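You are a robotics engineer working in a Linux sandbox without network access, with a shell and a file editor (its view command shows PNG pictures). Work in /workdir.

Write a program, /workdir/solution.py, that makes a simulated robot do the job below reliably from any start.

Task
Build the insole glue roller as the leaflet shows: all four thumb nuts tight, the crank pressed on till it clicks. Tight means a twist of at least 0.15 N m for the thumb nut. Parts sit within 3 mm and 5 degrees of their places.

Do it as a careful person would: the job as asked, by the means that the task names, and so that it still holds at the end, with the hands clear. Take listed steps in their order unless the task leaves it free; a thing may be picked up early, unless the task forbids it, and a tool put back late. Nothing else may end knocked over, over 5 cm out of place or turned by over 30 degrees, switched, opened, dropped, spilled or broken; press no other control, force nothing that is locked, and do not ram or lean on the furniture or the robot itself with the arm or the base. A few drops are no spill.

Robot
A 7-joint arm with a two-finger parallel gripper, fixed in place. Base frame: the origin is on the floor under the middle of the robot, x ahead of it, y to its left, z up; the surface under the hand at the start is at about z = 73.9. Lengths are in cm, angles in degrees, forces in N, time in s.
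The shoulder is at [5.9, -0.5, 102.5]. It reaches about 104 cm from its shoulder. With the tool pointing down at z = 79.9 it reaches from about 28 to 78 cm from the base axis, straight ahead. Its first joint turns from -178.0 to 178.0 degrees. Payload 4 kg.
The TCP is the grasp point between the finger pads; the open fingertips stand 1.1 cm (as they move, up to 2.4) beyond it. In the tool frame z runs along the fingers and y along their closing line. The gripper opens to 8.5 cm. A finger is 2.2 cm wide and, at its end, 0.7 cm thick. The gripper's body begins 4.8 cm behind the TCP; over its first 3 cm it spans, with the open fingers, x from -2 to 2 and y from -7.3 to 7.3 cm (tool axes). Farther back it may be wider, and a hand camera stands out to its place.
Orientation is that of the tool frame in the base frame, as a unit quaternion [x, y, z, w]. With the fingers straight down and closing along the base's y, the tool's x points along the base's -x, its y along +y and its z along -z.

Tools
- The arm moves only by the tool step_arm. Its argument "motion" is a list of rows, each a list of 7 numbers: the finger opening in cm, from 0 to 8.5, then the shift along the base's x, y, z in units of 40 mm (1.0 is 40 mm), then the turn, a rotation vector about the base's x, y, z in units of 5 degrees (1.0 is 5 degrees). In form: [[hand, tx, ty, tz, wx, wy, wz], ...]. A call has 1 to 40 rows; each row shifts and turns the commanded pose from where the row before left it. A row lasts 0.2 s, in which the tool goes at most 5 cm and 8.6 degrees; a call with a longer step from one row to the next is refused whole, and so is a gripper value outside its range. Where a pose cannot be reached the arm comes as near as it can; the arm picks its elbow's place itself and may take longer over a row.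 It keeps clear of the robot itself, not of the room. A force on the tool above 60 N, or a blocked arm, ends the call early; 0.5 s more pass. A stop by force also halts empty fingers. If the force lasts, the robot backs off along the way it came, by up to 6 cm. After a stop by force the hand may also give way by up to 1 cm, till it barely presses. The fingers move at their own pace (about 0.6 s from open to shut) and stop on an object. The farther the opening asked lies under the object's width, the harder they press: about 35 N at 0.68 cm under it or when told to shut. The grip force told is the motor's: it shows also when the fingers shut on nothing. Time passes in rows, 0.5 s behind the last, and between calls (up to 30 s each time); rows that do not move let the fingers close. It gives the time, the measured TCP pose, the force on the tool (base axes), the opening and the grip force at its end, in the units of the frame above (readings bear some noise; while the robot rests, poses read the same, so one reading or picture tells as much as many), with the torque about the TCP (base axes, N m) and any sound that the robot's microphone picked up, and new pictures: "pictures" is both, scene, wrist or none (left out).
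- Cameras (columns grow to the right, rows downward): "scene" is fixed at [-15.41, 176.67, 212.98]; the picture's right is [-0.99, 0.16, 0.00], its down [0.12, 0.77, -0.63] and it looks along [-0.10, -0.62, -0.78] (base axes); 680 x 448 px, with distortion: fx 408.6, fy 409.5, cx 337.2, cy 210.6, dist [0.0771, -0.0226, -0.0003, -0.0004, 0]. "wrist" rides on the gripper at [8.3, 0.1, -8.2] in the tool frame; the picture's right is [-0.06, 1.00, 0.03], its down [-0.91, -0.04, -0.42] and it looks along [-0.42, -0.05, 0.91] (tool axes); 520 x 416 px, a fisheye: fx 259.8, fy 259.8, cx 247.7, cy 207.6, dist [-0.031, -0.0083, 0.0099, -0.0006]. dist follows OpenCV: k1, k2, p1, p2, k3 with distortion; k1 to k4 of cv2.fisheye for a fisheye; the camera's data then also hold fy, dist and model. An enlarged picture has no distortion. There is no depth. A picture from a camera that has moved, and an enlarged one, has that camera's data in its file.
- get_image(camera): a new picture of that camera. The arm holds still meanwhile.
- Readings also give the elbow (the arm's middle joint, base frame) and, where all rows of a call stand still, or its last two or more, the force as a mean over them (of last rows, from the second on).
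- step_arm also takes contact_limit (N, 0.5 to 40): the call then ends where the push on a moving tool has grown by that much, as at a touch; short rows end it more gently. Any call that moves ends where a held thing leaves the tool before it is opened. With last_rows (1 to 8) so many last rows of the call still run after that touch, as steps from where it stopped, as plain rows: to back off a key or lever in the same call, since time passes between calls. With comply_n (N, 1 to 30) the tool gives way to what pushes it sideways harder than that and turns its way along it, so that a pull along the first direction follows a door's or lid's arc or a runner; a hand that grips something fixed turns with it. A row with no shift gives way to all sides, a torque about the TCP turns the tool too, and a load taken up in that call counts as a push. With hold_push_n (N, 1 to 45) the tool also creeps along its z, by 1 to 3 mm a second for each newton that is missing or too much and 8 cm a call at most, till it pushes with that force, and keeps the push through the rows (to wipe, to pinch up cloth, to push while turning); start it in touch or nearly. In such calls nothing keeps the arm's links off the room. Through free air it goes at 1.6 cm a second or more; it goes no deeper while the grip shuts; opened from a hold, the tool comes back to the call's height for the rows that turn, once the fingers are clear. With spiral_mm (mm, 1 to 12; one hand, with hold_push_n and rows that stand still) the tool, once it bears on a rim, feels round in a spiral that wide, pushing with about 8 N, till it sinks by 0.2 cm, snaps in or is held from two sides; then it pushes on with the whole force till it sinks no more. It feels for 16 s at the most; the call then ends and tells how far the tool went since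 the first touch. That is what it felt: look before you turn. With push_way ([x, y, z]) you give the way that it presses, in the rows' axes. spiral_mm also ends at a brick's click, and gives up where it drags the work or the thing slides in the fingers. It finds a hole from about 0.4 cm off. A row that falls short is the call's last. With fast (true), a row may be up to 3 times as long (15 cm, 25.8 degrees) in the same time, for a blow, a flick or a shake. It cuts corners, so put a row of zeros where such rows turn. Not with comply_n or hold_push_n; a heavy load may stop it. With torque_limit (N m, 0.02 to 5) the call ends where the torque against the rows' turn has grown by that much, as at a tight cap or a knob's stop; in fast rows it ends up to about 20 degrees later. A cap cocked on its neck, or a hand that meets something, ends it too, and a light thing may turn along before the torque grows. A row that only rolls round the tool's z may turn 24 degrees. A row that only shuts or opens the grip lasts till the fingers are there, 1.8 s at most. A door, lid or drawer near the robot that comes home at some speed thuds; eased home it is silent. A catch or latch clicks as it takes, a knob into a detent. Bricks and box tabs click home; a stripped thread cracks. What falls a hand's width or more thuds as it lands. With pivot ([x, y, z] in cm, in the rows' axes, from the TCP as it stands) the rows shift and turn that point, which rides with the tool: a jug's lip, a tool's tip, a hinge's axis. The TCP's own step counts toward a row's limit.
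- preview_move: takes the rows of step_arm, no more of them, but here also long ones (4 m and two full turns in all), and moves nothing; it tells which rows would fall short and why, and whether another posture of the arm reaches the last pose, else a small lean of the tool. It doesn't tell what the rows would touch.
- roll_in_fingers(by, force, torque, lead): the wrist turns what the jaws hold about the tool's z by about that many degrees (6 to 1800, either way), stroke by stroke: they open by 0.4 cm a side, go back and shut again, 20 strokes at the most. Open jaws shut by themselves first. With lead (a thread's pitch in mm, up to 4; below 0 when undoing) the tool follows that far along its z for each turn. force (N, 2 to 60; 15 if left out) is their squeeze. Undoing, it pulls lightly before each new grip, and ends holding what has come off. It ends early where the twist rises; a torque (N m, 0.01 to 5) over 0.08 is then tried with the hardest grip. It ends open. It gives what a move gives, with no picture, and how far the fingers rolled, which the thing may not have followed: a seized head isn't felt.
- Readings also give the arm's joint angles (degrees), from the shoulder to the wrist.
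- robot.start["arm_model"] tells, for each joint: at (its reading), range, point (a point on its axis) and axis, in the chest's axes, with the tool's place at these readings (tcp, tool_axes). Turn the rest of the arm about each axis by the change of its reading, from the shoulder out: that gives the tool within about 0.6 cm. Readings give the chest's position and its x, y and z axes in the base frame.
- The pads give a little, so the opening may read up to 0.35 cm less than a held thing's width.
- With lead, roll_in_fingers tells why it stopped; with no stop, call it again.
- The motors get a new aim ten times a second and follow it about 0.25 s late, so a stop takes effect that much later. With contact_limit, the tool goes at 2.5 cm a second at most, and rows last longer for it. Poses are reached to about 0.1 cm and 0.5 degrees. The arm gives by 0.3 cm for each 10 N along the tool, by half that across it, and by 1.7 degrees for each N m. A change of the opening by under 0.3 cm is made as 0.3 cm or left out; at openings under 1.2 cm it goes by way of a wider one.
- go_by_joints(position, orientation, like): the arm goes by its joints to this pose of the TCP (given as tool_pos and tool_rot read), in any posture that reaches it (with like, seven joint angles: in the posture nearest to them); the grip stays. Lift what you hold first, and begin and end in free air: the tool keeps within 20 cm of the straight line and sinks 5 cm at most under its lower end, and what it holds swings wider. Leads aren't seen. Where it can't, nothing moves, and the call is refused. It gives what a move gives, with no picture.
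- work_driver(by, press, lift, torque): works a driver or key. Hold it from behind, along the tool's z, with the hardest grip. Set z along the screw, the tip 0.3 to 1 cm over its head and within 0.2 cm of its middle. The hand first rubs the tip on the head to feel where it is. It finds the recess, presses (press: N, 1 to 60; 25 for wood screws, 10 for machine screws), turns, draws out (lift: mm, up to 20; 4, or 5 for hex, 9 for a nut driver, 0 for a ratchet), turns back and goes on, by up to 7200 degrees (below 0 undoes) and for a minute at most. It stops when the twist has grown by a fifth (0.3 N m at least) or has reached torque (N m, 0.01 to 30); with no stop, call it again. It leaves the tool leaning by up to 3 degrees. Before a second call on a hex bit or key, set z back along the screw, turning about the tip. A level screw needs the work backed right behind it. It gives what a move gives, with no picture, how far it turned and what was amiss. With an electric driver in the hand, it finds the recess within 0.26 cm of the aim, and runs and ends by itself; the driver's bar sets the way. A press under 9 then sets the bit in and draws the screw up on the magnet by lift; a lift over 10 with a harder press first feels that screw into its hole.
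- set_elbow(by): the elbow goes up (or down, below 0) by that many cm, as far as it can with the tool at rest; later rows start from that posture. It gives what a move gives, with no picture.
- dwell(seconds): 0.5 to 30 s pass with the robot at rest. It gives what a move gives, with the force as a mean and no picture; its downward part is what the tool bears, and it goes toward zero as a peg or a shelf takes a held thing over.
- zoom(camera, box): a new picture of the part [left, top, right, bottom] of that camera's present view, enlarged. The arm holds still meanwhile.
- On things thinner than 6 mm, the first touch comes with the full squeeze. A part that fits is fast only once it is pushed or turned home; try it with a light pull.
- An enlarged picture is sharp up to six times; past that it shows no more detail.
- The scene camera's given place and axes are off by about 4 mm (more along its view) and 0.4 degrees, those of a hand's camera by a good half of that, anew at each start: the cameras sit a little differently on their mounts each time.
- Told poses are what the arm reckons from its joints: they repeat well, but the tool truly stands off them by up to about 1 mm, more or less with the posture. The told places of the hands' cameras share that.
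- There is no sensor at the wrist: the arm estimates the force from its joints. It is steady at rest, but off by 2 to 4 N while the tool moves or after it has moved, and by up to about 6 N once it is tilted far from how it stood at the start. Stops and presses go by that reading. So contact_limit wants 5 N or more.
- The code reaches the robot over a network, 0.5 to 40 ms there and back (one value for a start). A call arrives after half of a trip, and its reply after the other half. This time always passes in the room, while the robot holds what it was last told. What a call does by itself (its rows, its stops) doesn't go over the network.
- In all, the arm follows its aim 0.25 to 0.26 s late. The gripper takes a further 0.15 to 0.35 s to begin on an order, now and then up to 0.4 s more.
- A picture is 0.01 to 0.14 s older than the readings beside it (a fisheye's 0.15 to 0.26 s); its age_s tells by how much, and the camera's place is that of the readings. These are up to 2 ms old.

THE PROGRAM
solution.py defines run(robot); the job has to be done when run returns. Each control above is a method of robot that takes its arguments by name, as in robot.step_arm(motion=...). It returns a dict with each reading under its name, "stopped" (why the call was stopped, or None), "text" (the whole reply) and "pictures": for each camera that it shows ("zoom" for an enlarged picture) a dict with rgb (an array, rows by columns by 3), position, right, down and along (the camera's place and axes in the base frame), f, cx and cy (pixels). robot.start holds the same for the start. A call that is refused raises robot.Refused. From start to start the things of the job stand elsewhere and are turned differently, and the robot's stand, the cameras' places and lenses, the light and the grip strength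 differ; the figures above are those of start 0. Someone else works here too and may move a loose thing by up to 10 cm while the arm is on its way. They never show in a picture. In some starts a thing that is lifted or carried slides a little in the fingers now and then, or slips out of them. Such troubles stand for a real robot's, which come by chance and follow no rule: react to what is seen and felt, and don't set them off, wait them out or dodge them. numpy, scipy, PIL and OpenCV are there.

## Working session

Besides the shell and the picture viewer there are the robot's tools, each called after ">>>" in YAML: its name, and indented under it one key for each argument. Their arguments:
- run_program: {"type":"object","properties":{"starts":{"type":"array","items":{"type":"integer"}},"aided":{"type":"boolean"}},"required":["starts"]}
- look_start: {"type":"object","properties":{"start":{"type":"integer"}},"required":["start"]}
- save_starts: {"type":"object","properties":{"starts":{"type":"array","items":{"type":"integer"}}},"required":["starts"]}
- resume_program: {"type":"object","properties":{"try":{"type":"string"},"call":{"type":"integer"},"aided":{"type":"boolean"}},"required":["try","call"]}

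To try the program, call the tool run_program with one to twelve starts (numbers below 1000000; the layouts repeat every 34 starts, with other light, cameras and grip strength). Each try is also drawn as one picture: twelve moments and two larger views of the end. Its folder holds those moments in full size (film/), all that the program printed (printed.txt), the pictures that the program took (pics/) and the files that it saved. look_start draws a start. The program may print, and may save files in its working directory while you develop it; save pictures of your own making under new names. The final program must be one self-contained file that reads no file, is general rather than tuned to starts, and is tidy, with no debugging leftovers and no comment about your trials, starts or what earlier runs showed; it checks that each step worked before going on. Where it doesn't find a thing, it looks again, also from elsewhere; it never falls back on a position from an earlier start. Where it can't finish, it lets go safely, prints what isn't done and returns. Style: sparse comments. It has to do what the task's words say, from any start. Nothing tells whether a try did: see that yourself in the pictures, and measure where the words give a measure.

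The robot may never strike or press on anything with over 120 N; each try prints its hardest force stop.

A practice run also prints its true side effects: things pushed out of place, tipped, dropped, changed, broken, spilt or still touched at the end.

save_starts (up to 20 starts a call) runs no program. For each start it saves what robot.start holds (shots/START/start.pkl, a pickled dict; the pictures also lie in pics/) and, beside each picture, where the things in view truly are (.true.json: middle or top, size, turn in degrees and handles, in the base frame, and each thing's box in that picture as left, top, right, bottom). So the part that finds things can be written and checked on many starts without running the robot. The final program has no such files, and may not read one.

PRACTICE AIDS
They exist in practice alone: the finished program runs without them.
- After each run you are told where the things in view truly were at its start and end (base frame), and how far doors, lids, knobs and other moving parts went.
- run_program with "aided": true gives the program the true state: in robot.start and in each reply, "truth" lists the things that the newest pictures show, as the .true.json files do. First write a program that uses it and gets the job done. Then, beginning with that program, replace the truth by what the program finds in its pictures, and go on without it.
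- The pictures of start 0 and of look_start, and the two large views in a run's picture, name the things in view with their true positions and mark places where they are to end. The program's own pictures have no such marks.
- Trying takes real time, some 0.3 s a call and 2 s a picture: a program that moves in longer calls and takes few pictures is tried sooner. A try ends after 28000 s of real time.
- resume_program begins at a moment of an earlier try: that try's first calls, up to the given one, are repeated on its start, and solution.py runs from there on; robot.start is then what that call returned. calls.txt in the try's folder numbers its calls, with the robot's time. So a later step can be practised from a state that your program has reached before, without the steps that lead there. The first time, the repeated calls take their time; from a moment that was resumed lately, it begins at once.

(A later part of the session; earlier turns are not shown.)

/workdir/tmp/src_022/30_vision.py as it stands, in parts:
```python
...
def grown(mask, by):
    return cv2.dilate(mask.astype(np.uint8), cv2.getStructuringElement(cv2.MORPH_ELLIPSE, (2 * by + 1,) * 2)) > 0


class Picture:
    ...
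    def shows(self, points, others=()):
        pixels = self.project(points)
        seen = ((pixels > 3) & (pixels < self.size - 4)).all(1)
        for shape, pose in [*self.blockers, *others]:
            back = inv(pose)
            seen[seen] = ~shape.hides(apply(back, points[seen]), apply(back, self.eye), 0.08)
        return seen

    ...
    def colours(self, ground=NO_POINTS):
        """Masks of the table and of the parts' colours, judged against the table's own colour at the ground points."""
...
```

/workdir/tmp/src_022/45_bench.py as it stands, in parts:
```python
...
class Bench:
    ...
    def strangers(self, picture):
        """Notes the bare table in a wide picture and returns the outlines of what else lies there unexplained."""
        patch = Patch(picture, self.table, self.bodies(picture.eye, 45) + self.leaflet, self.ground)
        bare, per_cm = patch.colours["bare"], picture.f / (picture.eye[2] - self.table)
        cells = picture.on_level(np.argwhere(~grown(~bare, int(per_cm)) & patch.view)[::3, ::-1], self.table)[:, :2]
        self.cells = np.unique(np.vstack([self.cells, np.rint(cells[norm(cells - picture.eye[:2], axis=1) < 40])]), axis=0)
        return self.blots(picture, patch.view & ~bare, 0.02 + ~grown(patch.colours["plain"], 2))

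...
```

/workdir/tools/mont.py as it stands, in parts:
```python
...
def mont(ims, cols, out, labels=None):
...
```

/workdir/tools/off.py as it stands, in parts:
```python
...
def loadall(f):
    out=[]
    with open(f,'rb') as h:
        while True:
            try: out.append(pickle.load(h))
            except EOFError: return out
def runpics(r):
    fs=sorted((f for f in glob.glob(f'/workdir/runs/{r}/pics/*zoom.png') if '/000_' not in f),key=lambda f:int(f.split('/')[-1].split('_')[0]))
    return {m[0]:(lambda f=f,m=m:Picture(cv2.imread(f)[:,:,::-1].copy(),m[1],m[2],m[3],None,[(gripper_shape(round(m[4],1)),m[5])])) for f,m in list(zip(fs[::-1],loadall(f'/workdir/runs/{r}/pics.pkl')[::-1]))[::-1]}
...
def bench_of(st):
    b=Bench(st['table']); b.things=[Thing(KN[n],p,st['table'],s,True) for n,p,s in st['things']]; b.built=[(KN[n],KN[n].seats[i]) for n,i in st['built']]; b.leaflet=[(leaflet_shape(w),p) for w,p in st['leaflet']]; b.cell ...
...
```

```bash
cd /workdir && cat src/55_plan.py src/60_eyes.py
```

```text
# ---------------------------------------------------------------- planning

Stop = namedtuple("Stop", "cost tool target gap drop")
Plan = namedtuple("Plan", "cost grip pick place")
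NOWHERE = Stop(np.inf, None, None, 0, 0)
AWKWARD = 8.5
RAKE = 1.3


def poised(tool):
    """Where the hand stands just before it slips its fingers over a part."""
    return shift(2 * unit(Z - tool[2, 1] * tool[:3, 1])) @ tool


class Planner:
    """Chooses grips with which the hand is in reach and clear both where it takes a part and where it leaves it."""

    def __init__(self, arm, bench):
        self.arm, self.bench, self.failed = arm, bench, []

    def over_table(self, tool, opening):
        return apply(tool, hand_shape(round(min(opening, OPEN), 1)).hull)[:, 2].min() - self.bench.table

    def room(self, tool, opening, obstacles, draw=0 * X):
        """The hand's least clearance when it comes straight down, and then in against draw, to this pose."""
        hand = hand_shape(round(min(opening, OPEN), 1))
        if self.over_table(tool, opening) < 0.18:
            return -1.0
        tall = obstacles[obstacles[:, 2] > self.arm.wrist(tool)[2] - 8]
        forearm = spaced(self.arm.wrist(tool), self.arm.shoulder, 5)[:6]
        if len(tall) and norm(tall[:, None] - forearm, axis=2).min() < 7.5:
            return -1.0
        way = [self.arm.leaned(shift(draw + up * Z) @ poised(tool)) for up in range(0, 13 if draw.any() else 3, 2)]
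        return clearance(obstacles, [(hand, pose) for pose in [tool, shift(draw) @ tool][:1 + draw.any()] + way], 1.5)

    def postures(self, kind, grip, targets):
        """The tool poses in reach, handiest first, for targets that are given with a pose and a way to come free."""
        found = []
        for target, pose, way in targets:
            for tool in pose @ np.array(kind.symmetries) @ grip.pose:
                if tool[2, 2] > -0.45 or abs(tool[2, 1]) > 0.8:
                    continue
                if self.arm.reaches(tool) and self.arm.reaches(shift(way) @ tool, 0.5):
                    twist = abs(self.arm.twist(tool))
                    cost = angle(tool[:3, 2], -Z) / 30 + twist / 400 + max(0, twist - 135) / 20
                    cost += abs(norm(self.arm.wrist(tool) - self.arm.shoulder) - 52) / 60
                    cost += 2 * sum(norm((tool - other)[:3] * (1, 1, 1, 0.1)) < 0.6 for other in self.failed)
                    found.append((cost, tool, target))
        return sorted(found, key=lambda f: f[0])

    def pick(self, kind, grip, obstacles, least, limit):
        best, targets = NOWHERE, [(thing, thing.pose, thing.draw if thing.hung else 3 * Z) for thing in obstacles]
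        for cost, tool, thing in self.postures(kind, grip, targets):
            for gap, extra in (0.6, 0), (0.3, 0.6):
                if cost + extra < min(best.cost, limit):
                    room = self.room(tool, grip.width + 2 * gap, obstacles[thing], thing.draw)
                    total = cost + extra + 2 * (1.5 - room) + 20 * max(0, 0.25 - room)
                    if room > least and total < best.cost:
                        best = Stop(total, tool, thing, gap, 0)
        return best

    def seat(self, kind, grip, obstacles, limit=np.inf, like=None):
        """Where the hand cannot go all the way, it lets the part slide the last bit."""
        best, draw = NOWHERE, kind.draw * self.bench.base.pose[:3, 0]
        targets = [(seat, self.bench.base.pose @ seat, draw if kind.draw else max(1.5, kind.way_in(seat) + 0.4) * Z)
                   for seat in self.bench.open_seats(kind)]
        for cost, tool, seat in self.postures(kind, grip, targets):
            if like and (seat is not like.target or abs(tool[:3, 1] @ like.tool[:3, 1] - 1) > 0.02):
                continue
            for drop in (0, 0.3, 0.6, 0.9, 1.2) if kind.slides else (0,):
                if cost + 2 * drop < min(best.cost, limit):
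                    room = self.room(shift(drop * Z) @ tool, grip.width + 0.5, obstacles, draw)
                    total = cost + 2 * drop + max(0, 1 - room)
                    if room > (-0.08 if like and drop >= like.drop else 0.08) and total < best.cost:
                        best = Stop(total, tool, seat, 0.25, drop)
        return best

    def free_spots(self, kind, near):
        """Roomy places on the bare table, within easy reach."""
        ground = self.bench.ground
        spots = ground[(np.abs(norm((ground - self.arm.shoulder)[:, :2], axis=1) - 50) < 14)]
        filled = cKDTree(ground).query_ball_point(spots, kind.shape.radius + 3, return_length=True)
        room = cKDTree(self.bench.points()[:, :2]).query(spots[:, :2])[0] - kind.shape.radius
        merit = np.minimum(room, 7) + 12 * filled / (np.pi * (kind.shape.radius + 3) ** 2) - norm(spots - near, axis=1) / 15
        chosen = []
        for k in np.argsort(-merit):
            if room[k] > 0.5 and len(chosen) < 3 and all(norm(spots[k] - other) > 10 for other in chosen):
                chosen.append(spots[k])
        return [(spot, self.bench.obstacles(spot)) for spot in chosen]

    def park(self, kind, grip, spots, rest, limit=np.inf):
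        """Where the fingers stand out under the part, it is let go just above the table."""
        best = NOWHERE
        for rank, (spot, obstacles) in enumerate(spots):
            poses = [shift(spot) @ spin @ rest for spin in turns(Z, 1 if kind.round_in(rest) else 12)]
            for cost, tool, pose in self.postures(kind, grip, [(pose, pose, 3 * Z) for pose in poses])[:30]:
                drop = max(0, 0.2 - self.over_table(tool, grip.width))
                cost += 0.3 * rank + 6 * drop
                if drop < 0.75 and cost < min(best.cost, limit):
                    room = self.room(shift(drop * Z) @ tool, grip.width + 1, obstacles)
                    if room > 0.5 and cost + 1.5 - room < best.cost:
                        best = Stop(cost + 1.5 - room, tool, pose, 0.5, drop)
        return best

    def transfer(self, things, least, place):
        """The best plan for one of the things; least is the room that the hand needs where it takes it."""
        kind, best = things[0].kind, Plan(np.inf, None, None, None)
        obstacles = {thing: self.bench.obstacles(thing.centre, thing) for thing in things}
        for grip in sorted(kind.grips, key=lambda g: g.cost):
            if grip.cost > best.cost - 0.5:
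                break
            pick = self.pick(kind, grip, obstacles, least, best.cost - grip.cost)
            if pick is not NOWHERE and kind.fits_hand(grip):
                stop = place(kind, grip, limit=best.cost - grip.cost - pick.cost)
                if grip.cost + pick.cost + stop.cost < best.cost:
                    best = Plan(grip.cost + pick.cost + stop.cost, grip, pick, stop)
        return best if best.grip else None

    def to_seat(self, things):
        return self.transfer(things, 0.25, partial(self.seat, obstacles=self.bench.obstacles(self.bench.base.centre)))

    def next_move(self, things):
        """Onto a seat; where that is awkward, first to a place or a face on the table from which it is easier."""
        kind, best = things[0].kind, self.to_seat(things)
        if best and best.cost < AWKWARD:
            return best
        least, limit = (0.25, best.cost - 3) if best else (-0.1, np.inf)
        spots = self.free_spots(kind, things[0].centre)
        for rest in kind.rests:
            plan = self.transfer(things, least, partial(self.park, spots=spots, rest=rest))
            then = plan and self.to_seat([Thing(kind, plan.place.target, self.bench.table)])
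            if then and then.cost < limit:
                return plan
            best = best or plan
        return best

    def make_room(self, thing):
        """A plan that moves the nearest loose neighbour of a hemmed-in thing aside, or None."""
        points = apply(thing.pose, thing.kind.shape.skin)
        gaps = {other: clearance(points, other.bodies, 6) for other in self.bench.things
                if other is not thing and other.kind.seats and not other.kind.stored_at}
        for other in sorted((other for other in gaps if gaps[other] < 5), key=gaps.get):
            spots = self.free_spots(other.kind, other.centre)
            plan = self.transfer([other], -0.1, partial(self.park, spots=spots, rest=other.kind.rests[0]))
            if plan:
                return plan
        return None

    def shove(self, thing):
        """Two poses between which the fingertips push a thing that cannot be gripped toward open table, or None."""
        bench, reach, found = self.bench, fingertip(RAKE), []
        others, everything = bench.obstacles(thing.centre, thing), bench.obstacles(thing.centre)
        inward = (self.arm.shoulder - thing.centre) * (X + Y)
        for course, yaw, tilt in itertools.product(range(0, 360, 15), range(0, 360, 90), (0, -25, 25)):
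            way = heading(course)
            tip = thing.centre + way * (((thing.hull - thing.centre) @ way).min() - 2.2)
            tip[2] = max(thing.hull[:, 2].min(), bench.table)
            start = self.arm.leaned(hand_pose(tip + 1.5 * Z, course + yaw, tilt) @ shift(-reach * Z), reach)
            start = shift((tip[2] - bench.table + 0.4 - self.over_table(start, RAKE)) * Z) @ start
            rooms = (self.room(shift(along * way) @ start, RAKE, others if along else everything) for along in (0, 3, 6))
            if norm((bench.ground - thing.centre - 9 * way)[:, :2], axis=1).min() < 2 and all(r > 0.15 for r in rooms):
                free = clearance(others, [(thing.kind.shape, shift(5 * way) @ thing.pose)]) - abs(tilt) / 50
                found.append((free + way @ unit(inward) * max(0, norm(inward) - 60) / 6, start, shift(6 * way) @ start))
        return max(found, key=lambda f: f[0])[1:] if found else None


# ---------------------------------------------------------------- looking about

class Scout:
    """Carries the camera over the table and keeps the bench up to date."""

    def __init__(self, robot):
        self.arm, self.bench = Arm(robot), Bench(TABLE_ABOUT)
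        self.planner = Planner(self.arm, self.bench)
        self.load = self.grip = self.seen = None

    def outline(self):
        """Points all over the hand and its load, in the tool's frame."""
        points = hand_shape(round(self.arm.grip, 1)).hull
        return np.vstack([points, apply(inv(self.grip.pose), self.load.shape.skin)]) if self.load else points

    def raised(self, pose, height=OVER_POSTS):
        """The pose, raised till the hand and its load are at least so high above the table."""
        lowest = apply(self.arm.leaned(pose), self.outline())[:, 2].min()
        return shift(max(0, self.bench.table + height - lowest) * Z) @ pose

    def route(self, goal, laps=0):
        """A load is carried low, so that it cannot fall far, and rises only over what stands in the way."""
        arm, skyline, points = self.arm, self.bench.skyline(), self.outline()
        path = arm.swing(arm.aim, goal, 3, laps) if self.load else arm.swing(self.raised(arm.aim), goal, 4, laps)
        for pose, _ in itertools.product(path, range(2)):
            placed = apply(arm.leaned(pose), points)
            lift = (skyline(placed) - placed[:, 2]).max()
            pose[2, 3] += lift if self.load else max(lift, 0)
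        index = np.arange(len(path))
        heights = (np.array(path)[:, 2, 3] - 7 * np.abs(index - index[:, None])).max(1)
        path = [shift((z - pose[2, 3]) * Z) @ pose for z, pose in zip(heights, path)]
        return line(arm.aim, path[0], 2.5) + path + line(path[-1], goal, 3) + [goal] * 2

    def travel(self, goal, height=OVER_POSTS):
        """Goes to so high above goal, over the posts and the leaflet."""
        arm, goal = self.arm, self.raised(goal, height)
        if arm.contorted and not self.load:
            arm.follow(line(arm.aim, self.raised(arm.aim, OVER_LEAFLET), 3))
            arm.straighten()
        path = self.route(goal)
        if abs(arm.twist(goal)) > 140 and not arm.can_follow(path):
            other_way = self.route(goal, -np.sign(arm.twist(goal)))
            path = other_way if arm.can_follow(other_way) else path
        arm.go(path)
        arm.settle()

    def camera_at(self, eye, yaw, tilt):
        pose = hand_pose(0 * Z, yaw, tilt)
        return shift(eye - apply(pose, self.arm.mount[:3, 3])) @ pose

    def station(self, azimuth, distance, height=42, tilt=18):
        """Puts the camera above a place on the table; a place near the robot is seen from a little farther out."""
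        out = np.clip(distance, 47, 78)
        eye = self.arm.shoulder * (X + Y) + out * heading(azimuth) + (self.bench.table + height) * Z
        self.arm.grip = OPEN
        self.travel(self.camera_at(eye, azimuth, tilt + 1.3 * (distance - out)))

    def polar(self, point):
        return self.arm.azimuth(point), norm((point - self.arm.shoulder)[:2])

    def find_base(self):
        arm, bench, first = self.arm, self.bench, self.arm.azimuth(self.arm.aim[:3, 3])
        for distance, swing in itertools.product((55, 68, 42), (0, -25, 25, -50, 50, -80, 80)):
            with suppress(Trouble):
                self.station(first + swing, distance)
            for thing in Patch(arm.look(), bench.table, []).explain({base: [np.eye(4)]}):
                pose = fit([arm.zoom(thing.hull)], BASE, thing.pose, (5, 5, 2, 0, 0, 20), reaches=(0.6, 0.4, 0.25, 0.15))
                if self.measure_base(pose):
                    return
        raise Trouble("the base is not to be seen")

    def measure_base(self, pose):
        """Takes the camera's true mount from views round the base, and the table's height from a touch on it."""
        arm, bench = self.arm, self.bench
        azimuth, distance = self.polar(pose[:3, 3])
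        self.station(azimuth, min(distance + 6, 70), 44, 24)
        score, *sheet = find_leaflet(arm.look(), pose[:3, 3] + 22 * heading(azimuth), azimuth)
        bench.leaflet = [sheet] if score > 0.4 else []
        pictures = []
        for side in azimuth + np.array([135, 45, -45, -135]):
            self.travel(hand_pose(apply(pose, 24 * Z) + 2 * heading(side), side))
            pictures.append(arm.zoom(apply(pose, BASE.hull)))
        change, pose = calibrate(pictures, pose)
        if np.mean([picture.support(BASE, pose) for picture in pictures]) < 0.6:
            return False
        arm.mount, bench.table, arm.grip = arm.mount @ change, pose[2, 3], 0.0
        touch = min((pose @ hand_pose((PLATE + fingertip(0)) * Z, yaw) for yaw in (0, 180)),
                    key=lambda tool: abs(arm.twist(tool)))
        self.travel(touch)
        arm.lower(touch, slow=1.0, beyond=0.9, limit=6)
        error = arm.touch_height() - touch[2, 3]
        arm.move(self.raised(touch))
        if abs(error) > 0.75:
            return False
        arm.mount, bench.table = shift(-error * Z) @ arm.mount, bench.table + error
        bench.add(Thing(base, shift(error * Z) @ pose, bench.table))
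        return True

    def relocate(self, thing):
        """Takes a close look at a thing and corrects its pose. Tells whether it is still about there."""
        kind, others = thing.kind, self.bench.bodies(thing.centre, 14, thing)
        picture = self.arm.zoom(thing.hull, 22)
        spins = np.outer([0] if kind.round_in(thing.pose) else (0, -3, 3, -6, 6, -10, 10), Z)
        coarse = picture.search(kind.shape, thing.pose, lattice(0.23, X, Y), spins, 0.35, others)[1]
        poses = [refine(picture, kind, start, others) for start in (thing.pose, coarse)]
        scores = [picture.support(kind.shape, pose, others, 0.15) for pose in poses]
        if max(scores) > SURE:
            before, thing.pose = thing.centre, poses[np.argmax(scores)]
            thing.checked &= norm(thing.centre - before) < 0.7
        return max(scores) > SURE

    def observe(self, fallen=()):
        """Checks the things in view and looks into what is unexplained. Tells whether anything has changed."""
        bench, picture = self.bench, self.arm.look()
        before = {thing: thing.centre for thing in bench.things}
        for thing in before:
            shape, others = thing.kind.shape, bench.bodies(thing.centre, 14, thing) + bench.leaflet
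            in_view = picture.shows(apply(thing.pose, shape.probes), others).mean() > 0.6
            if in_view and thing.kind.seats and angle(thing.centre - picture.eye, -Z) < 50:
                if picture.support(shape, thing.pose, others, 0.4) < 0.55 and not self.relocate(thing):
                    bench.things.remove(thing)
        for outline in bench.strangers(picture)[:14]:
            near = outline.mean(0)
            if any(map(bench.missing, KINDS)) and picture.shows(outline, bench.bodies(near, 14)).mean() > 0.3:
                bench.identify(self.arm.zoom(outline, 20), near, [kind for kind in fallen if bench.missing(kind)])
        return len(before) != len(bench.things) or any(norm(t.centre - before.get(t, 0)) > 0.4 for t in bench.things)

    def examine(self, kind, near):
        """Looks at a place from several sides for a part in any attitude. Tells whether there is one."""
        arm, bench, views, pictures = self.arm, self.bench, [], []
        sides = arm.azimuth(near) + np.arange(-150, 151, 30)
        poses = [self.camera_at(near + 17 * heading(side) + 27 * Z, side, -13) for side in sides]
        poses = [pose for pose in poses if arm.reaches(pose, -6)] or poses[:2] + poses[-2:]
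        arm.grip = OPEN
        for pick in np.unique(np.rint(np.linspace(0, len(poses) - 1, 4)).astype(int)):
            with suppress(Trouble):
                self.travel(poses[pick])
            wide = arm.look()
            stain, unknown = bench.stain(wide, kind)
            places = wide.on_level(np.argwhere(~grown(~stain, 4))[:, ::-1], near[2])
            places = places[norm(places - near, axis=1) < kind.shape.radius + 5]
            if len(places):
                views.append((wide, stain, unknown))
                pictures.append(arm.zoom(places, 15 + 3 * kind.shape.radius))
        if len(views) > 1:
            poses = swarm(views, kind.shape, near, bench.table)
            thing = likeliest(pictures, kind, poses, bench.table, bench.bodies(near, 16))
            log('  examined', kind.name, near, len(views), thing.centre, angle(thing.pose[:3, 2], Z), thing.score)
            if thing.score > SURE:
                bench.add(thing)
                return True
        return False

    def survey(self, kinds, first=()):
        """Goes from one view of the table to the next, as long as a thing of these kinds is missing."""
        middle = self.arm.azimuth(self.bench.base.centre)
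        places = [*map(self.polar, first)] + [(middle + swing, distance) for swing, distance in (
            (0, 46), (30, 46), (-33, 46), (-30, 68), (0, 68), (30, 68), (16, 38), (-16, 38), (-55, 38), (-52, 60),
            (-42, 78), (-16, 78), (16, 78), (52, 60), (60, 38))]
        for place in places:
            if any(map(self.bench.missing, kinds)):
                with suppress(Trouble):
                    self.station(*place)
                yield

    def take_stock(self):
        for _ in self.survey(KINDS):
            self.observe()
        for thing in self.bench.things:
            thing.checked = True

    def search(self, kind):
        """Looks for a lost part, which may lie on any face, on other things or on the base."""
        bench, tried = self.bench, []
        for _ in self.survey([kind], [self.arm.aim[:3, 3], bench.base.centre]):
            self.observe([kind])
            picture = bench.missing(kind) and self.arm.look()
            for outline in bench.blots(picture, bench.stain(picture, kind)[0])[:3] if picture else ():
                near = outline.mean(0)
                near += (picture.eye - near) * (0.2 if bench.on_base(near) else 0.04)
                if bench.missing(kind) and all(norm(near - other) > 5 for other in tried):
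                    tried.append(near)
                    self.examine(kind, near)
```

```bash
cd /workdir && cat src/70_build.py src/80_main.py; cat tools/off.py; cat tmp/t4.py
```

```text
# ---------------------------------------------------------------- handling parts

class Handler(Scout):
    """Takes parts, carries them and puts them down."""

    def take(self, plan):
        """Returns False where the plan has to be made anew because something has been moved."""
        arm, bench, thing, grip = self.arm, self.bench, plan.pick.target, plan.grip
        kind, hold, back = thing.kind, inv(thing.pose) @ plan.pick.tool, shift(thing.draw)
        arm.grip = OPEN
        self.travel(back @ plan.pick.tool)
        if self.observe():
            return False
        height = OVER_POSTS if bench.on_base(thing.centre) else OVER_PARTS
        arm.move(self.raised(back @ plan.pick.tool, height), 2, rest=2)
        if not self.relocate(thing):
            bench.things.remove(thing)
        tool = thing.pose @ hold
        if thing not in bench.things or norm((tool - plan.pick.tool)[:3] * (4, 4, 4, 1)) > 0.5:
            return False
        self.planner.failed.append(tool)
        thing.checked = False
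        arm.grip = min(OPEN, grip.width + 2 * plan.pick.gap)
        above = poised(back @ tool)
        arm.move(self.raised(above, height), rest=2)
        if arm.lower(back @ tool, above) or (thing.hung and arm.feel(line(arm.aim, tool, 0.3))):
            raise Trouble(f"the hand met something on its way to the {kind.name}")
        arm.grasp(grip.width - kind.squeeze)
        bench.things.remove(thing)
        bench.things += [Thing(stand, pose, bench.table) for _, pose in thing.bodies[1:] if not bench.all(stand)]
        self.load, self.grip = kind, grip
        self.check_hold()
        self.planner.failed.pop()
        self.seen = self.load_seen()
        if thing.hung and arm.feel(line(arm.aim, back @ tool, 0.3), 15):
            raise Trouble(f"the {kind.name} does not come off its peg")
        return True

    def holds(self):
        """A soft part hardly shows in the grip force; then the camera tells."""
        if abs(self.arm.opening - self.grip.width) > 0.35:
            return False
        return self.arm.reading["gripper_force"] > 2 or self.load_seen(0.7) is not None

    def check_hold(self):
        if not self.holds():
            raise Trouble(f"the {self.load.name} is not in the fingers")

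    def load_seen(self, least=0.45):
        """Where the camera sees the load in the tool's frame, or None."""
        arm, shape = self.arm, self.load.shape
        pose, axes = arm.pose @ inv(self.grip.pose), arm.pose[:3, :3]
        picture = arm.zoom(apply(pose, shape.hull), 25)
        slid = picture.search(shape, pose, lattice(0.12, 1.5 * axes[:, 0], 1.5 * axes[:, 2]),
                              np.outer(np.arange(-30, 31, 3), axes[:, 1]), 0.15)[1]
        slack = (0.5, 0.1, 0.5, 0 if self.load.rolls else 1, 10, 0.3)
        poses = [fit([picture], shape, start, slack, axes) for start in (pose, slid)]
        scores = [picture.support(shape, found) + 0.06 * (found is poses[0]) for found in poses]
        seen = poses[np.argmax(scores)]
        log('  inhand', apply(inv(arm.pose) @ seen, shape.centre) - apply(inv(arm.pose) @ pose, shape.centre), turn_between(pose, seen) @ axes, np.array(scores), arm.opening, arm.reading['gripper_force'])
        return inv(arm.pose) @ seen if max(scores) > least else None

    def look_at_load(self):
        """Corrects the grip by how far the part has slid since it was last seen. Slides go mostly downward,
        and the camera judges depth poorly."""
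        self.check_hold()
        shape, then, now = self.load.shape, self.seen, self.load_seen()
        if then is None or now is None:
            self.seen = then if now is None else now
            return
        centre = apply(then, shape.centre)
        tip = min((turn_between(pose, now)[1] for pose in (then, inv(self.grip.pose))), key=abs)
        tip *= abs(tip) > 1 + 6 / shape.radius
        tipped = turn(tip * Y, (fingertip(self.grip.width) - 0.6) * Z)
        up, ray = self.arm.pose[2, :3], unit(centre - self.arm.mount[:3, 3])
        likely = 0.08 ** 2 * np.diag(X + Z) + 0.5 ** 2 * np.outer(up, up)
        noise = 0.04 ** 2 * np.eye(3) + (0.8 / shape.radius) ** 2 * np.outer(ray, ray)
        slide = likely @ np.linalg.solve(likely + noise, apply(now, shape.centre) - apply(tipped, centre))
        if norm(slide) > 0.1 or tip:
            log('  SLID', slide, tip)
            self.seen = now
            self.grip = self.grip._replace(pose=self.grip.pose @ inv(shift(slide) @ tipped))

    def let_go(self, gap):
        arm = self.arm
        arm.set_grip(max(arm.opening, self.grip.width if self.load else 0) + 2 * gap, 5)
        self.load = None
        arm.move(shift(1.5 * Z) @ arm.aim, 0.6)
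        arm.move(self.raised(arm.aim), 2)

    def set_down(self, stop):
        arm, kind = self.arm, self.load
        pose = stop.tool @ inv(self.grip.pose)
        self.travel(stop.tool, 3)
        self.look_at_load()
        arm.move(self.raised(pose @ self.grip.pose, 2), 1)
        arm.lower(pose @ self.grip.pose, beyond=-stop.drop or 0.3, limit=6)
        self.check_hold()
        self.let_go(stop.gap)
        self.bench.add(Thing(kind, stop.target, self.bench.table, checked=not stop.drop))

    def shove(self, thing):
        arm, stroke = self.arm, self.planner.shove(thing)
        self.bench.things.remove(thing)
        if not stroke:
            raise Stuck(f"the {thing.kind.name} cannot be got at")
        arm.grip = RAKE
        self.travel(stroke[0])
        if not arm.lower(stroke[0]):
            arm.feel(line(arm.aim, stroke[1], 0.4), 10)
        self.let_go(0)

    def free_hand(self):
        """After trouble: puts down what the fingers still hold, or else opens them, and lifts the hand."""
        arm, kind = self.arm, self.load
        for rest in kind.rests if kind else ():
            with suppress(Trouble):
                self.check_hold()
                stop = self.planner.park(kind, self.grip, self.planner.free_spots(kind, arm.aim[:3, 3]), rest)
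                if stop is not NOWHERE:
                    self.set_down(stop)
            if not self.load:
                break
        with suppress(Trouble):
            self.let_go(0.4)


# ---------------------------------------------------------------- building

class Builder(Handler):
    """Puts the parts onto the base."""

    def __init__(self, robot):
        super().__init__(robot)
        self.given_up = Counter()

    def aim_at_seat(self, stop):
        """Looks at the load above its seat, and returns where the hand has to go."""
        back = shift(self.load.draw * self.bench.base.pose[:3, 0])
        self.travel(back @ stop.tool)
        self.look_at_load()
        obstacles = self.bench.obstacles(self.bench.base.centre)
        fresh = self.planner.seat(self.load, self.grip, obstacles, like=stop)
        if fresh is NOWHERE:
            raise Trouble(f"the {self.load.name} has slid too far in the fingers")
        self.arm.move(self.raised(back @ fresh.tool), 1)
        return fresh

    def lower_into(self, stop, least=0.0):
        """Threads the load onto its seat and lowers it as far as the hand can go."""
        arm, kind = self.arm, self.load
        entry = kind.way_in(stop.target)
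        for nudge in 0 * X, 0 * X, X, -X, Y, -Y:
            stop = self.aim_at_seat(stop)
            tool, depth = shift(0.13 * unit((stop.tool[:3, :3] @ nudge) * (X + Y))) @ stop.tool, max(stop.drop, least)
            heights = [entry + 0.4, max(entry - 0.5, depth), depth + 0.5, depth or -0.25]
            path = [arm.aim]
            for height, pace in zip(heights, (0.5, 0.16, 0.5, 0.16)):
                if tool[2, 3] + height < path[-1][2, 3]:
                    path += line(path[-1], shift(height * Z) @ tool, pace)
            arm.feel(path)
            left = arm.pose[2, 3] - tool[2, 3]
            log('  left', left, 'want', depth, 'entry', entry, arm.force)
            self.check_hold()
            if left < depth + 0.4 or (kind.slides and left < min(entry - 0.8, 1.6)):
                return stop
            arm.move(self.raised(arm.aim), 1)
        raise Trouble(f"the {kind.name} does not go onto its seat")

    def off_seat(self, kind, seat):
        """How far short of its seat a part is seen, or None if it is not there."""
        pose, others = self.bench.base.pose @ seat, self.bench.bodies(self.bench.base.centre, 3)
        way, axes = X if kind.draw else Z, pose[:3, :3]
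        picture = self.arm.zoom(apply(pose, kind.shape.hull), 25)
        near = picture.search(kind.shape, pose, np.outer(np.arange(0, 3.1, 0.1), axes @ way), [0 * Z], 0.15, others)[1]
        poses = [fit([picture], kind.shape, start, (*(0.02 + 0.3 * way), 0, 0, 0.3), axes, others=others)
                 for start in (pose, near)]
        scores = [picture.support(kind.shape, found, others, 0.15) + 0.05 * (found is poses[0]) for found in poses]
        log('  seen', d6(pose, poses[np.argmax(scores)])[[0, 1, 2, 5]], np.array(scores))
        return (inv(pose) @ poses[np.argmax(scores)])[:3, 3] @ way if max(scores) > 0.66 else None

    def put_on(self, stop):
        stop = self.lower_into(stop, NUT_FREE * (self.load is nut))
        self.let_go(stop.gap)

    def mount(self, stop):
        """Brings the load onto its seat and sees that it sits there."""
        kind = self.load
        if kind is crank:
            self.press_on(stop)
        else:
            self.put_on(stop)
        self.arm.set_grip(OPEN, 4)
        off = self.off_seat(kind, stop.target)
        if off is None or off > 0.45 + NUT_FREE * (kind is nut):
            raise Trouble(f"the {kind.name} does not sit on its seat")

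    def tighten(self, seat):
        """Takes a nut that sits on its post along the post's axis and runs it down tight."""
        arm, reach = self.arm, fingertip(2.4) - 0.45
        middle = apply(self.bench.base.pose @ seat, (NUT_FREE + 0.9 + reach) * Z)
        tool = arm.leaned(hand_pose(middle, lean_and_yaw(arm.aim)[1]), reach)
        arm.grip = 3.4
        self.travel(tool)
        off = self.off_seat(nut, seat)
        if off is None or arm.lower(shift(min(0, off - NUT_FREE) * Z) @ tool):
            raise Trouble("a thumb nut cannot be taken on its post")
        torque = 2 * TIGHT
        for _ in range(9):
            tight, off = arm.roll(1800, torque), self.off_seat(nut, seat)
            if off is None:
                raise Trouble("the thumb nut is not on its post")
            if tight and off < 0.3:
                return self.let_go(0.2)
            if tight:
                arm.roll(-270, torque)
            elif off < 0.05:
                torque = max(0.85 * torque, 1.3 * TIGHT)
        raise Trouble("a thumb nut does not get tight")

    def press_on(self, stop):
        """Slips the crank onto the shaft and pushes, step by step, till it clicks."""
        arm, axis = self.arm, self.bench.base.pose[:3, 0]
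        back = shift(crank.draw * axis)
        for nudge in 0 * Z, Z, -Z, np.cross(Z, axis), np.cross(axis, Z):
            stop = self.aim_at_seat(stop)
            tool, arm.heard = shift(0.13 * nudge) @ stop.tool, ""
            if not arm.lower(back @ tool):
                arm.feel(line(arm.aim, tool, 0.16))
                self.check_hold()
                log('  in', d6(tool, arm.pose), arm.force)
                if (arm.pose - tool)[:3, 3] @ axis < 1.1 and self.push_till_click(-axis):
                    break
                arm.move(back @ tool, 0.3)
            self.check_hold()
        else:
            raise Trouble("the crank does not click onto the shaft")
        arm.move(shift(ROLLER_PLAY * axis) @ arm.pose, 0.2, rest=2)
        arm.set_grip(self.grip.width + 0.8, 5)
        self.load = None
        arm.move(back @ tool, 0.5)
        arm.move(self.raised(arm.aim), 1.5, rest=2)

    def push_till_click(self, way):
        arm = self.arm
        for step in [0.15] * 6 + [0.3] * 13:
            log('  push', arm.force @ way, (arm.aim - arm.pose)[:3, 3] @ way, arm.pose[:3, 3] @ way, arm.heard)
            if arm.clicked:
                return True
            if arm.force @ way < -50 or arm.follow([shift(step * way) @ arm.aim] * 2):
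                break
        return False

    def bring(self, kind):
        """Does the next thing that it takes to get a part of this kind onto a seat. Returns the seat once it is on."""
        bench = self.bench
        if bench.missing(kind) > self.given_up[kind] or not bench.all(kind):
            self.search(kind)
            self.given_up[kind] = bench.missing(kind)
        things = [thing for thing in bench.all(kind) if bench.on_base(thing.centre)] or bench.all(kind)
        if not things:
            raise Stuck(f"no {kind.name} is to be seen")
        for thing in things:
            seat = bench.seat_under(thing)
            if not thing.checked:
                bench.things.remove(thing)
                if not self.examine(kind, thing.centre) and thing.score > 0.75:
                    bench.add(replace(thing, checked=True))
                return None
            if seat is not None and (kind is not crank or self.arm.clicked):
                bench.things.remove(thing)
                return seat
        plan = self.planner.next_move(things) or self.planner.make_room(things[0])
        if not plan:
            log('SHOVE', things[0].centre)
            return self.shove(things[0])
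        direct = any(plan.place.target is seat for seat in kind.seats)
        log(kind.name, 'direct' if direct else 'RELAY', 'cost', plan.grip.cost, plan.pick.cost, plan.place.cost, 'w', plan.grip.width, 'tilt', angle(plan.pick.tool[:3, 2], -Z), angle(plan.place.tool[:3, 2], -Z), 'drop', plan.place.drop)
        if not self.take(plan):
            return None
        if not direct:
            return self.set_down(plan.place)
        self.mount(plan.place)
        return plan.place.target

    def build_in(self, kind):
        stuck = 0
        for _ in range(30):
            try:
                seat = self.bring(kind)
                if seat is not None:
                    if kind is nut:
                        self.tighten(seat)
                    return self.bench.built.append((kind, seat))
            except Trouble as trouble:
                log('TROUBLE', trouble)
                stuck += isinstance(trouble, Stuck)
                if stuck > 1:
                    raise
                self.free_hand()
        raise Trouble(f"the {kind.name} does not go on")

    def build(self):
        self.find_base()
        self.take_stock()
        log('missing', [k.name for k in KINDS if self.bench.missing(k)])
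        for kind in ORDER:
            self.arm.heard = ""
            while self.bench.open_seats(kind):
                self.build_in(kind)


def run(robot):
    builder = Builder(robot)
    try:
        builder.build()
        print("The glue roller is built: all four thumb nuts are tight and the crank has clicked on.")
    except (Trouble, robot.Refused) as trouble:
        with suppress(Trouble, robot.Refused):
            builder.free_hand()
        left = ", ".join(f"{len(builder.bench.open_seats(k))} x {k.name}" for k in ORDER if builder.bench.open_seats(k))
        print(f"Stopped, because {trouble}. Not built in: {left}.")
    with suppress(Trouble, robot.Refused):
        builder.arm.move(builder.raised(builder.arm.aim, OVER_POSTS + 10))
import sys,glob,pickle,time; sys.path.insert(0,'/workdir/tools')
from mont import mont
for _f in sorted(glob.glob('/workdir/src/*.py')): exec(compile(open(_f).read(),_f,'exec'))
np.set_printoptions(precision=2,suppress=True,linewidth=200)
def data(s): return pickle.load(open(sorted(glob.glob(f'/workdir/runs/00[89]_start{s}/data.pkl'))[0],'rb'))
STARTS=[2,9,33,20,32,30,14,23,19,4,8,28,16,29]
def mk(d,k): return Picture(k['rgb'],k['pose'],k['f'],k['centre'],k['fisheye'],[(gripper_shape(round(k['opening'],1)),k['pose']@inv(d['mount']))])
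def draw(p,items,im=None,col=(0,255,255)):
    im=p.rgb[:,:,::-1].copy() if im is None else im
    for s,T in items:
        for u in p.project(p.edges_of(s,T)[0]): cv2.circle(im,tuple(np.rint(u*16).astype(int)),8,col,-1,cv2.LINE_AA,4)
    return im
def wide(d,k,f=300,n=520):
    p=mk(d,k); r,c=np.indices((n,n)); ray=np.dstack([(c-n/2)/f,(r-n/2)/f,np.ones((n,n))])
    m=p.project(apply(p.pose,ray)).astype(np.float32)
    return Picture(cv2.remap(p.rgb,m,None,cv2.INTER_CUBIC),p.pose,f,(n/2,n/2),None,p.blockers)
def loadall(f):
    out=[]
    with open(f,'rb') as h:
        while True:
            try: out.append(pickle.load(h))
            except EOFError: return out
def runpics(r):
    fs=sorted((f for f in glob.glob(f'/workdir/runs/{r}/pics/*zoom.png') if '/000_' not in f),key=lambda f:int(f.split('/')[-1].split('_')[0]))
    return {m[0]:(lambda f=f,m=m:Picture(cv2.imread(f)[:,:,::-1].copy(),m[1],m[2],m[3],None,[(gripper_shape(round(m[4],1)),m[5])])) for f,m in list(zip(fs[::-1],loadall(f'/workdir/runs/{r}/pics.pkl')[::-1]))[::-1]}
KN={k.name:k for k in KINDS+(stand,)}
def bench_of(st):
    b=Bench(st['table']); b.things=[Thing(KN[n],p,st['table'],s,True) for n,p,s in st['things']]; b.built=[(KN[n],KN[n].seats[i]) for n,i in st['built']]; b.leaflet=[(leaflet_shape(w),p) for w,p in st['leaflet']]; b.cells=st['cells'].astype(float); return b
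def log(*a): pass
def d6(a,b): return np.r_[(inv(a)@b)[:3,3],turn_between(np.eye(4),inv(a)@b)]
class FakeRobot:
    def __init__(self,s): self.start=pickle.load(open(f'/workdir/shots/{s}/start.pkl','rb'))
exec(open('/workdir/tools/off.py').read())
import re
def fk(model,chest,q):
    T=np.eye(4); pts=[]
    for at,p,ax,a in zip(model['at'],model['point'],model['axis'],q):
        pts.append(apply(T,p)); T=T@turn((a-at)*np.array(ax),np.array(p))
    return np.array(pts+[apply(T,model['tcp'])])+chest
def links(d):
    s=pickle.load(open(d+'/start.pkl','rb')); out={}
    for l in open(d+'/trace.txt'):
        m=re.search(r'\[((?:[-\d.]+, ){6}[-\d.]+)\] ',l.split('}',1)[1])
        if m: out[int(l.split()[0])]=fk(s['arm_model'],s['chest position'],eval(m.group(1)))
    return out
if __name__=='__main__':
  ims=[];nm=[]
  for f in sorted(glob.glob('/workdir/runs/02[234]_*/state.pkl')):
    d=f[:-10]; sts=loadall(f); b=bench_of(sts[-1]); b0=bench_of(sts[0]); L=links(d); A=np.array(list(L.values()))
    H=cv2.convexHull(b.cells.astype(np.float32))[:,0]; E=np.roll(H,-1,0)-H; N=unit(np.c_[E[:,1],-E[:,0]]); k=np.argmax(norm(E,axis=1)*((N*H).sum(1)<0))
    fw=-N[k]; R=np.array([[fw[1],-fw[0]],fw])
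    im=np.full((150,200,3),255,np.uint8); px=lambda p:np.clip(np.rint((p[...,:2]@R.T)*(1,-1)+(100,140)).astype(int),0,(199,149))
    for pts,c in (b.cells,(200,200,200)),(b0.cells,(160,160,160)),(b0.points(),(0,130,0)),(A[:,3],(255,0,0)),(A[:,5],(0,0,255)): u=px(pts); im[u[:,1],u[:,0]]=c
    r=lambda p:(p[...,:2]@R[0]).max()
    print(d.split('start')[1],'edge %.0f/%.0f parts %.0f elbow %.0f wrist %.0f front %.0f'%(r(b0.cells),r(b.cells),r(np.array([t.centre for t in b0.things])),r(A[:,3]),r(A[:,5]),(b.cells@fw).min()),end=' | ')
    ims.append(cv2.resize(im,None,fx=1.3,fy=1.3,interpolation=0)); nm.append(d.split('start')[1])
  mont(ims,6,'/workdir/tmp/a.png',nm)
```

```bash
cd /workdir && ls runs/024_start619 runs/024_start619/film | head -40; cat tools/mont.py; cat tools/devwrap.py; ls shots | wc -l; ls shots/0 shots/0/pics
```

```text
runs/024_start619:
calls.txt
exam.pkl
examtruth.pkl
film
film.png
log.txt
pics
pics.pkl
printed.txt
solution.py
start.pkl
state.pkl
trace.txt

runs/024_start619/film:
00_0s.png
01_52s.png
02_107s.png
03_159s.png
04_231s.png
05_369s.png
06_513s.png
07_802s.png
08_940s.png
09_1099s.png
10_1359s.png
11_1530s.png
import sys, cv2, numpy as np
def mont(ims, cols, out, labels=None):
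    h=max(i.shape[0] for i in ims); w=max(i.shape[1] for i in ims)
    rows=(len(ims)+cols-1)//cols
    M=np.zeros((rows*h,cols*w,3),np.uint8)
    for k,i in enumerate(ims):
        if i.ndim==2: i=np.dstack([i]*3)
        r,c=divmod(k,cols); M[r*h:r*h+i.shape[0],c*w:c*w+i.shape[1]]=i
        if labels: cv2.putText(M,str(labels[k]),(c*w+3,r*h+14),0,0.45,(0,255,255),1)
    cv2.imwrite(out,M)
if __name__=='__main__':
    out,cols,sc=sys.argv[1],int(sys.argv[2]),float(sys.argv[3])
    ims=[cv2.imread(f) for f in sys.argv[4:]]
    if sc<0: ims=[i[::-1,::-1] for i in ims]; sc=-sc
    ims=[cv2.resize(i,None,fx=sc,fy=sc,interpolation=cv2.INTER_AREA if sc<1 else cv2.INTER_CUBIC) for i in ims]
    mont(ims,cols,out,[f.split('/')[-1][:-4] for f in sys.argv[4:]])
# ---- dev only: logging of calls, pictures and state
import pickle as _pk, time as _tm, os as _os
np.set_printoptions(precision=2,suppress=True,linewidth=200)
cv2.setNumThreads(1)
_LOG=open('log.txt','a',buffering=1); _N=[0]; _PICS={}
def log(*a): print(f'[{_N[0]}]',*[round(float(x),2) if isinstance(x,(float,np.floating)) else x for x in a],file=_LOG)
def d6(a,b): return np.r_[(inv(a)@b)[:3,3],turn_between(np.eye(4),inv(a)@b)]
_call=Arm.call
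def _c(self,control,**k):
    r=_call(self,control,**k); _N[0]+=1
    if control=='zoom':
        p=self.picture(r['pictures']['zoom']); _pk.dump((_N[0],p.pose,p.f,p.centre,self.opening,p.blockers[0][1]),open('pics.pkl','ab'))
    extra=[l for l in r['text'].split('\n') if l.split(':')[0] not in ('time_s','tool_pos','tool_rot','force','torque','opening','gripper_force','joint angles','elbow','chest position','chest axes',"joints allow a turn about the tool's z of")]
    if control!='zoom': print(_N[0],control,len(k.get('motion',())),{a:b for a,b in k.items() if a!='motion'},r.get('time_s'),r.get('tool_pos'),r.get('force'),r.get('torque'),r.get('opening'),r.get('gripper_force'),r.get('joint angles'),' | '.join(extra)[:400],file=open('trace.txt','a'))
    return r
Arm.call=_c
def snap(s,name='state'):
    b=s.bench
    _pk.dump(dict(n=_N[0],table=b.table,things=[(t.kind.name,t.pose,t.score) for t in b.things],built=[(k.name,[i for i,x in enumerate(k.seats) if x is seat][0]) for k,seat in b.built],leaflet=[(2*sh.high[0],p) for sh,p in b.leaflet],cells=b.cells.astype(np.int16),mount=s.arm.mount,told=s.arm.told_mount,lens={k:v for k,v in s.arm.lens.items() if k!='rgb'},shoulder=s.arm.shoulder,links=(s.arm.upper,s.arm.fore,s.arm.hand),aim=s.arm.aim,armgrip=s.arm.grip,load=s.load and s.load.name,grip=s.grip and tuple(s.grip),seen=s.seen,reading={k:v for k,v in s.arm.reading.items() if k not in('pictures','truth')}),open(name+'.pkl','ab'))
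_id=Bench.identify
def _i(self,picture,near,fallen):
    t=_tm.time(); old=list(self.things); _id(self,picture,near,fallen); log('  identify',near[:2],[(x.kind.name,round(float(x.score),2)) for x in self.things if x not in old],'dropped' if any(x not in self.things for x in old) else '',_tm.time()-t)
Bench.identify=_i
def restore(s,f,n=None):
    sts=[]
    with open(f,'rb') as h:
        with suppress(EOFError):
            while True: sts.append(_pk.load(h))
    st=[x for x in sts if n is None or x['n']==n][-1]; KN={k.name:k for k in KINDS+(stand,)}; b=s.bench; _N[0]=st['n']
    b.table=st['table']; b.things=[Thing(KN[n],p,st["table"],c,True) for n,p,c in st['things']]; b.built=[(KN[n],KN[n].seats[i]) for n,i in st['built']]; b.leaflet=[(leaflet_shape(w),p) for w,p in st['leaflet']]; b.cells=st['cells'].astype(float)
    a=s.arm; a.mount=st['mount']; a.aim=st['aim']; a.grip=st['armgrip']; s.load=KN.get(st['load']); s.grip=st['grip'] and Grip(*st['grip']); a.reading=st['reading']; s.seen=st.get('seen')
class Resumed:
    def __init__(self,robot,run): self._r=robot; self.start=_pk.load(open(f'/workdir/runs/{run}/start.pkl','rb')); keep_start(self)
    def __getattr__(self,k): return getattr(self._r,k)
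def keep_start(robot): _pk.dump(dict(robot.start),open('start.pkl','wb'))
_bi=Builder.build_in
def _b(self,kind):
    snap(self); log('SNAP',self.arm.reading['time_s']); _bi(self,kind)
Builder.build_in=_b
_run=run
def resume(robot,r,n):
    s=Builder(Resumed(robot,r)); restore(s,f'/workdir/runs/{r}/state.pkl',n); return s
def tr(a,name):
    r=a.robot.get_image(camera='wrist'); _N[0]+=1
    return [(t['centre'],t.get('yaw'),t['tilt']) for t in r['truth'] if name in t['name']]
def run(robot): keep_start(robot); _run(robot)
37
shots/0:
pics
start.pkl

shots/0/pics:
000_scene.json
000_scene.png
000_scene.true.json
000_wrist.json
000_wrist.png
000_wrist.true.json
```

```bash
cd /workdir && python - <<'E'
import sys; sys.path.insert(0,'tools')
import cv2,glob
from mont import mont
ims=[];nm=[]
for s in [0,3,7,11,16,21,25,30,33]:
    im=cv2.imread(glob.glob(f'shots/{s}/pics/*scene.png')[0]); ims.append(cv2.resize(im,None,fx=.75,fy=.75,interpolation=cv2.INTER_AREA)); nm.append(str(s))
mont(ims,3,'tmp/a.png',nm)
E
```

```text
(no output)
```

View /workdir/tmp/a.png

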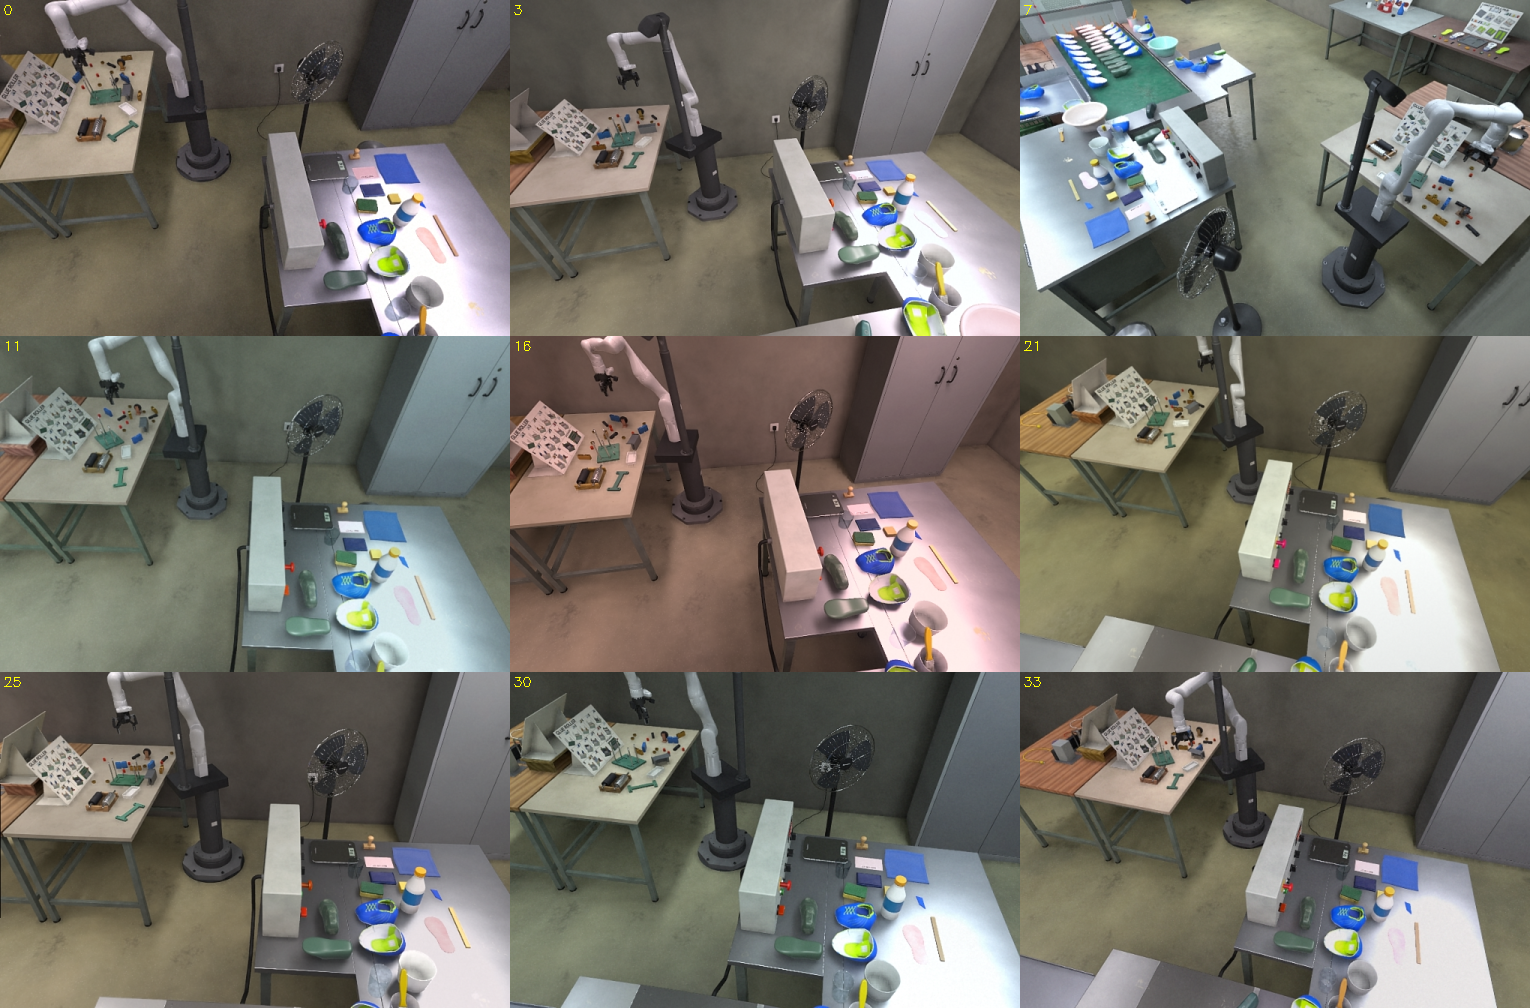

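```bash
cd /workdir && cat > tmp/t5.py <<'E'
exec(open('/workdir/tools/off.py').read())
# replay strangers on wide pictures; show pictures that add cells off the table
def truth_table(b):
    return None
ims=[];nm=[]
for r in sys.argv[1:]:
    sts=loadall(f'/workdir/runs/{r}/state.pkl'); P=runpics(r); meta={m[0]:m for m in loadall(f'/workdir/runs/{r}/pics.pkl')}
    b=bench_of(sts[0]); b.cells=np.zeros((0,2)); out=[]
    for n in P:
        if meta[n][2]>420 or n<20: continue
        st=([s for s in sts if s['n']<=n] or sts[:1])[-1]; c=b.cells; b=bench_of(st); b.cells=c
        p=P[n](); seeds=p.shows(b.ground).sum() if len(c) else 0
        b.strangers(p); new=len(b.cells)-len(c)
        if new>150:
            out.append((n,seeds,new))
            col=p.colours(np.c_[c,np.full(len(c),b.table)]); im=p.rgb[:,:,::-1].copy(); e=col['bare']&~(~grown(~col['bare'],2)); im[e]=(0,0,255)
            ims.append(cv2.resize(im,(220,220),interpolation=cv2.INTER_AREA)); nm.append(f'{r[9:]}:{n} {new}')
    print(r,out)
mont(ims,7,'/workdir/tmp/a.png',nm)
E
python tmp/t5.py 022_start32 023_start294 023_start330 024_start619
```

```text
022_start32 [(26, 0, 1652), (34, np.int64(785), 296), (37, np.int64(1280), 950), (43, np.int64(1730), 944), (48, np.int64(1652), 632), (53, np.int64(1423), 407), (95, np.int64(613), 229), (192, np.int64(1415), 162), (210, np.int64(1484), 193)]
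023_start294 [(28, 0, 1481), (37, np.int64(947), 1133), (39, np.int64(1210), 1301), (44, np.int64(2033), 483), (46, np.int64(1900), 679), (48, np.int64(2289), 1316), (53, np.int64(2255), 518), (60, np.int64(817), 160), (70, np.int64(2975), 289), (73, np.int64(2723), 1235), (74, np.int64(1888), 387), (78, np.int64(2752), 593), (292, np.int64(1610), 257), (414, np.int64(1770), 234)]
023_start330 [(23, 0, 1807), (34, np.int64(1108), 617), (36, np.int64(1258), 1185), (77, np.int64(1582), 381), (89, np.int64(2261), 319)]
024_start619 [(25, 0, 1743), (36, np.int64(1061), 1055), (40, np.int64(1430), 1528), (46, np.int64(2322), 459), (50, np.int64(2196), 222), (52, np.int64(1775), 805)]
```

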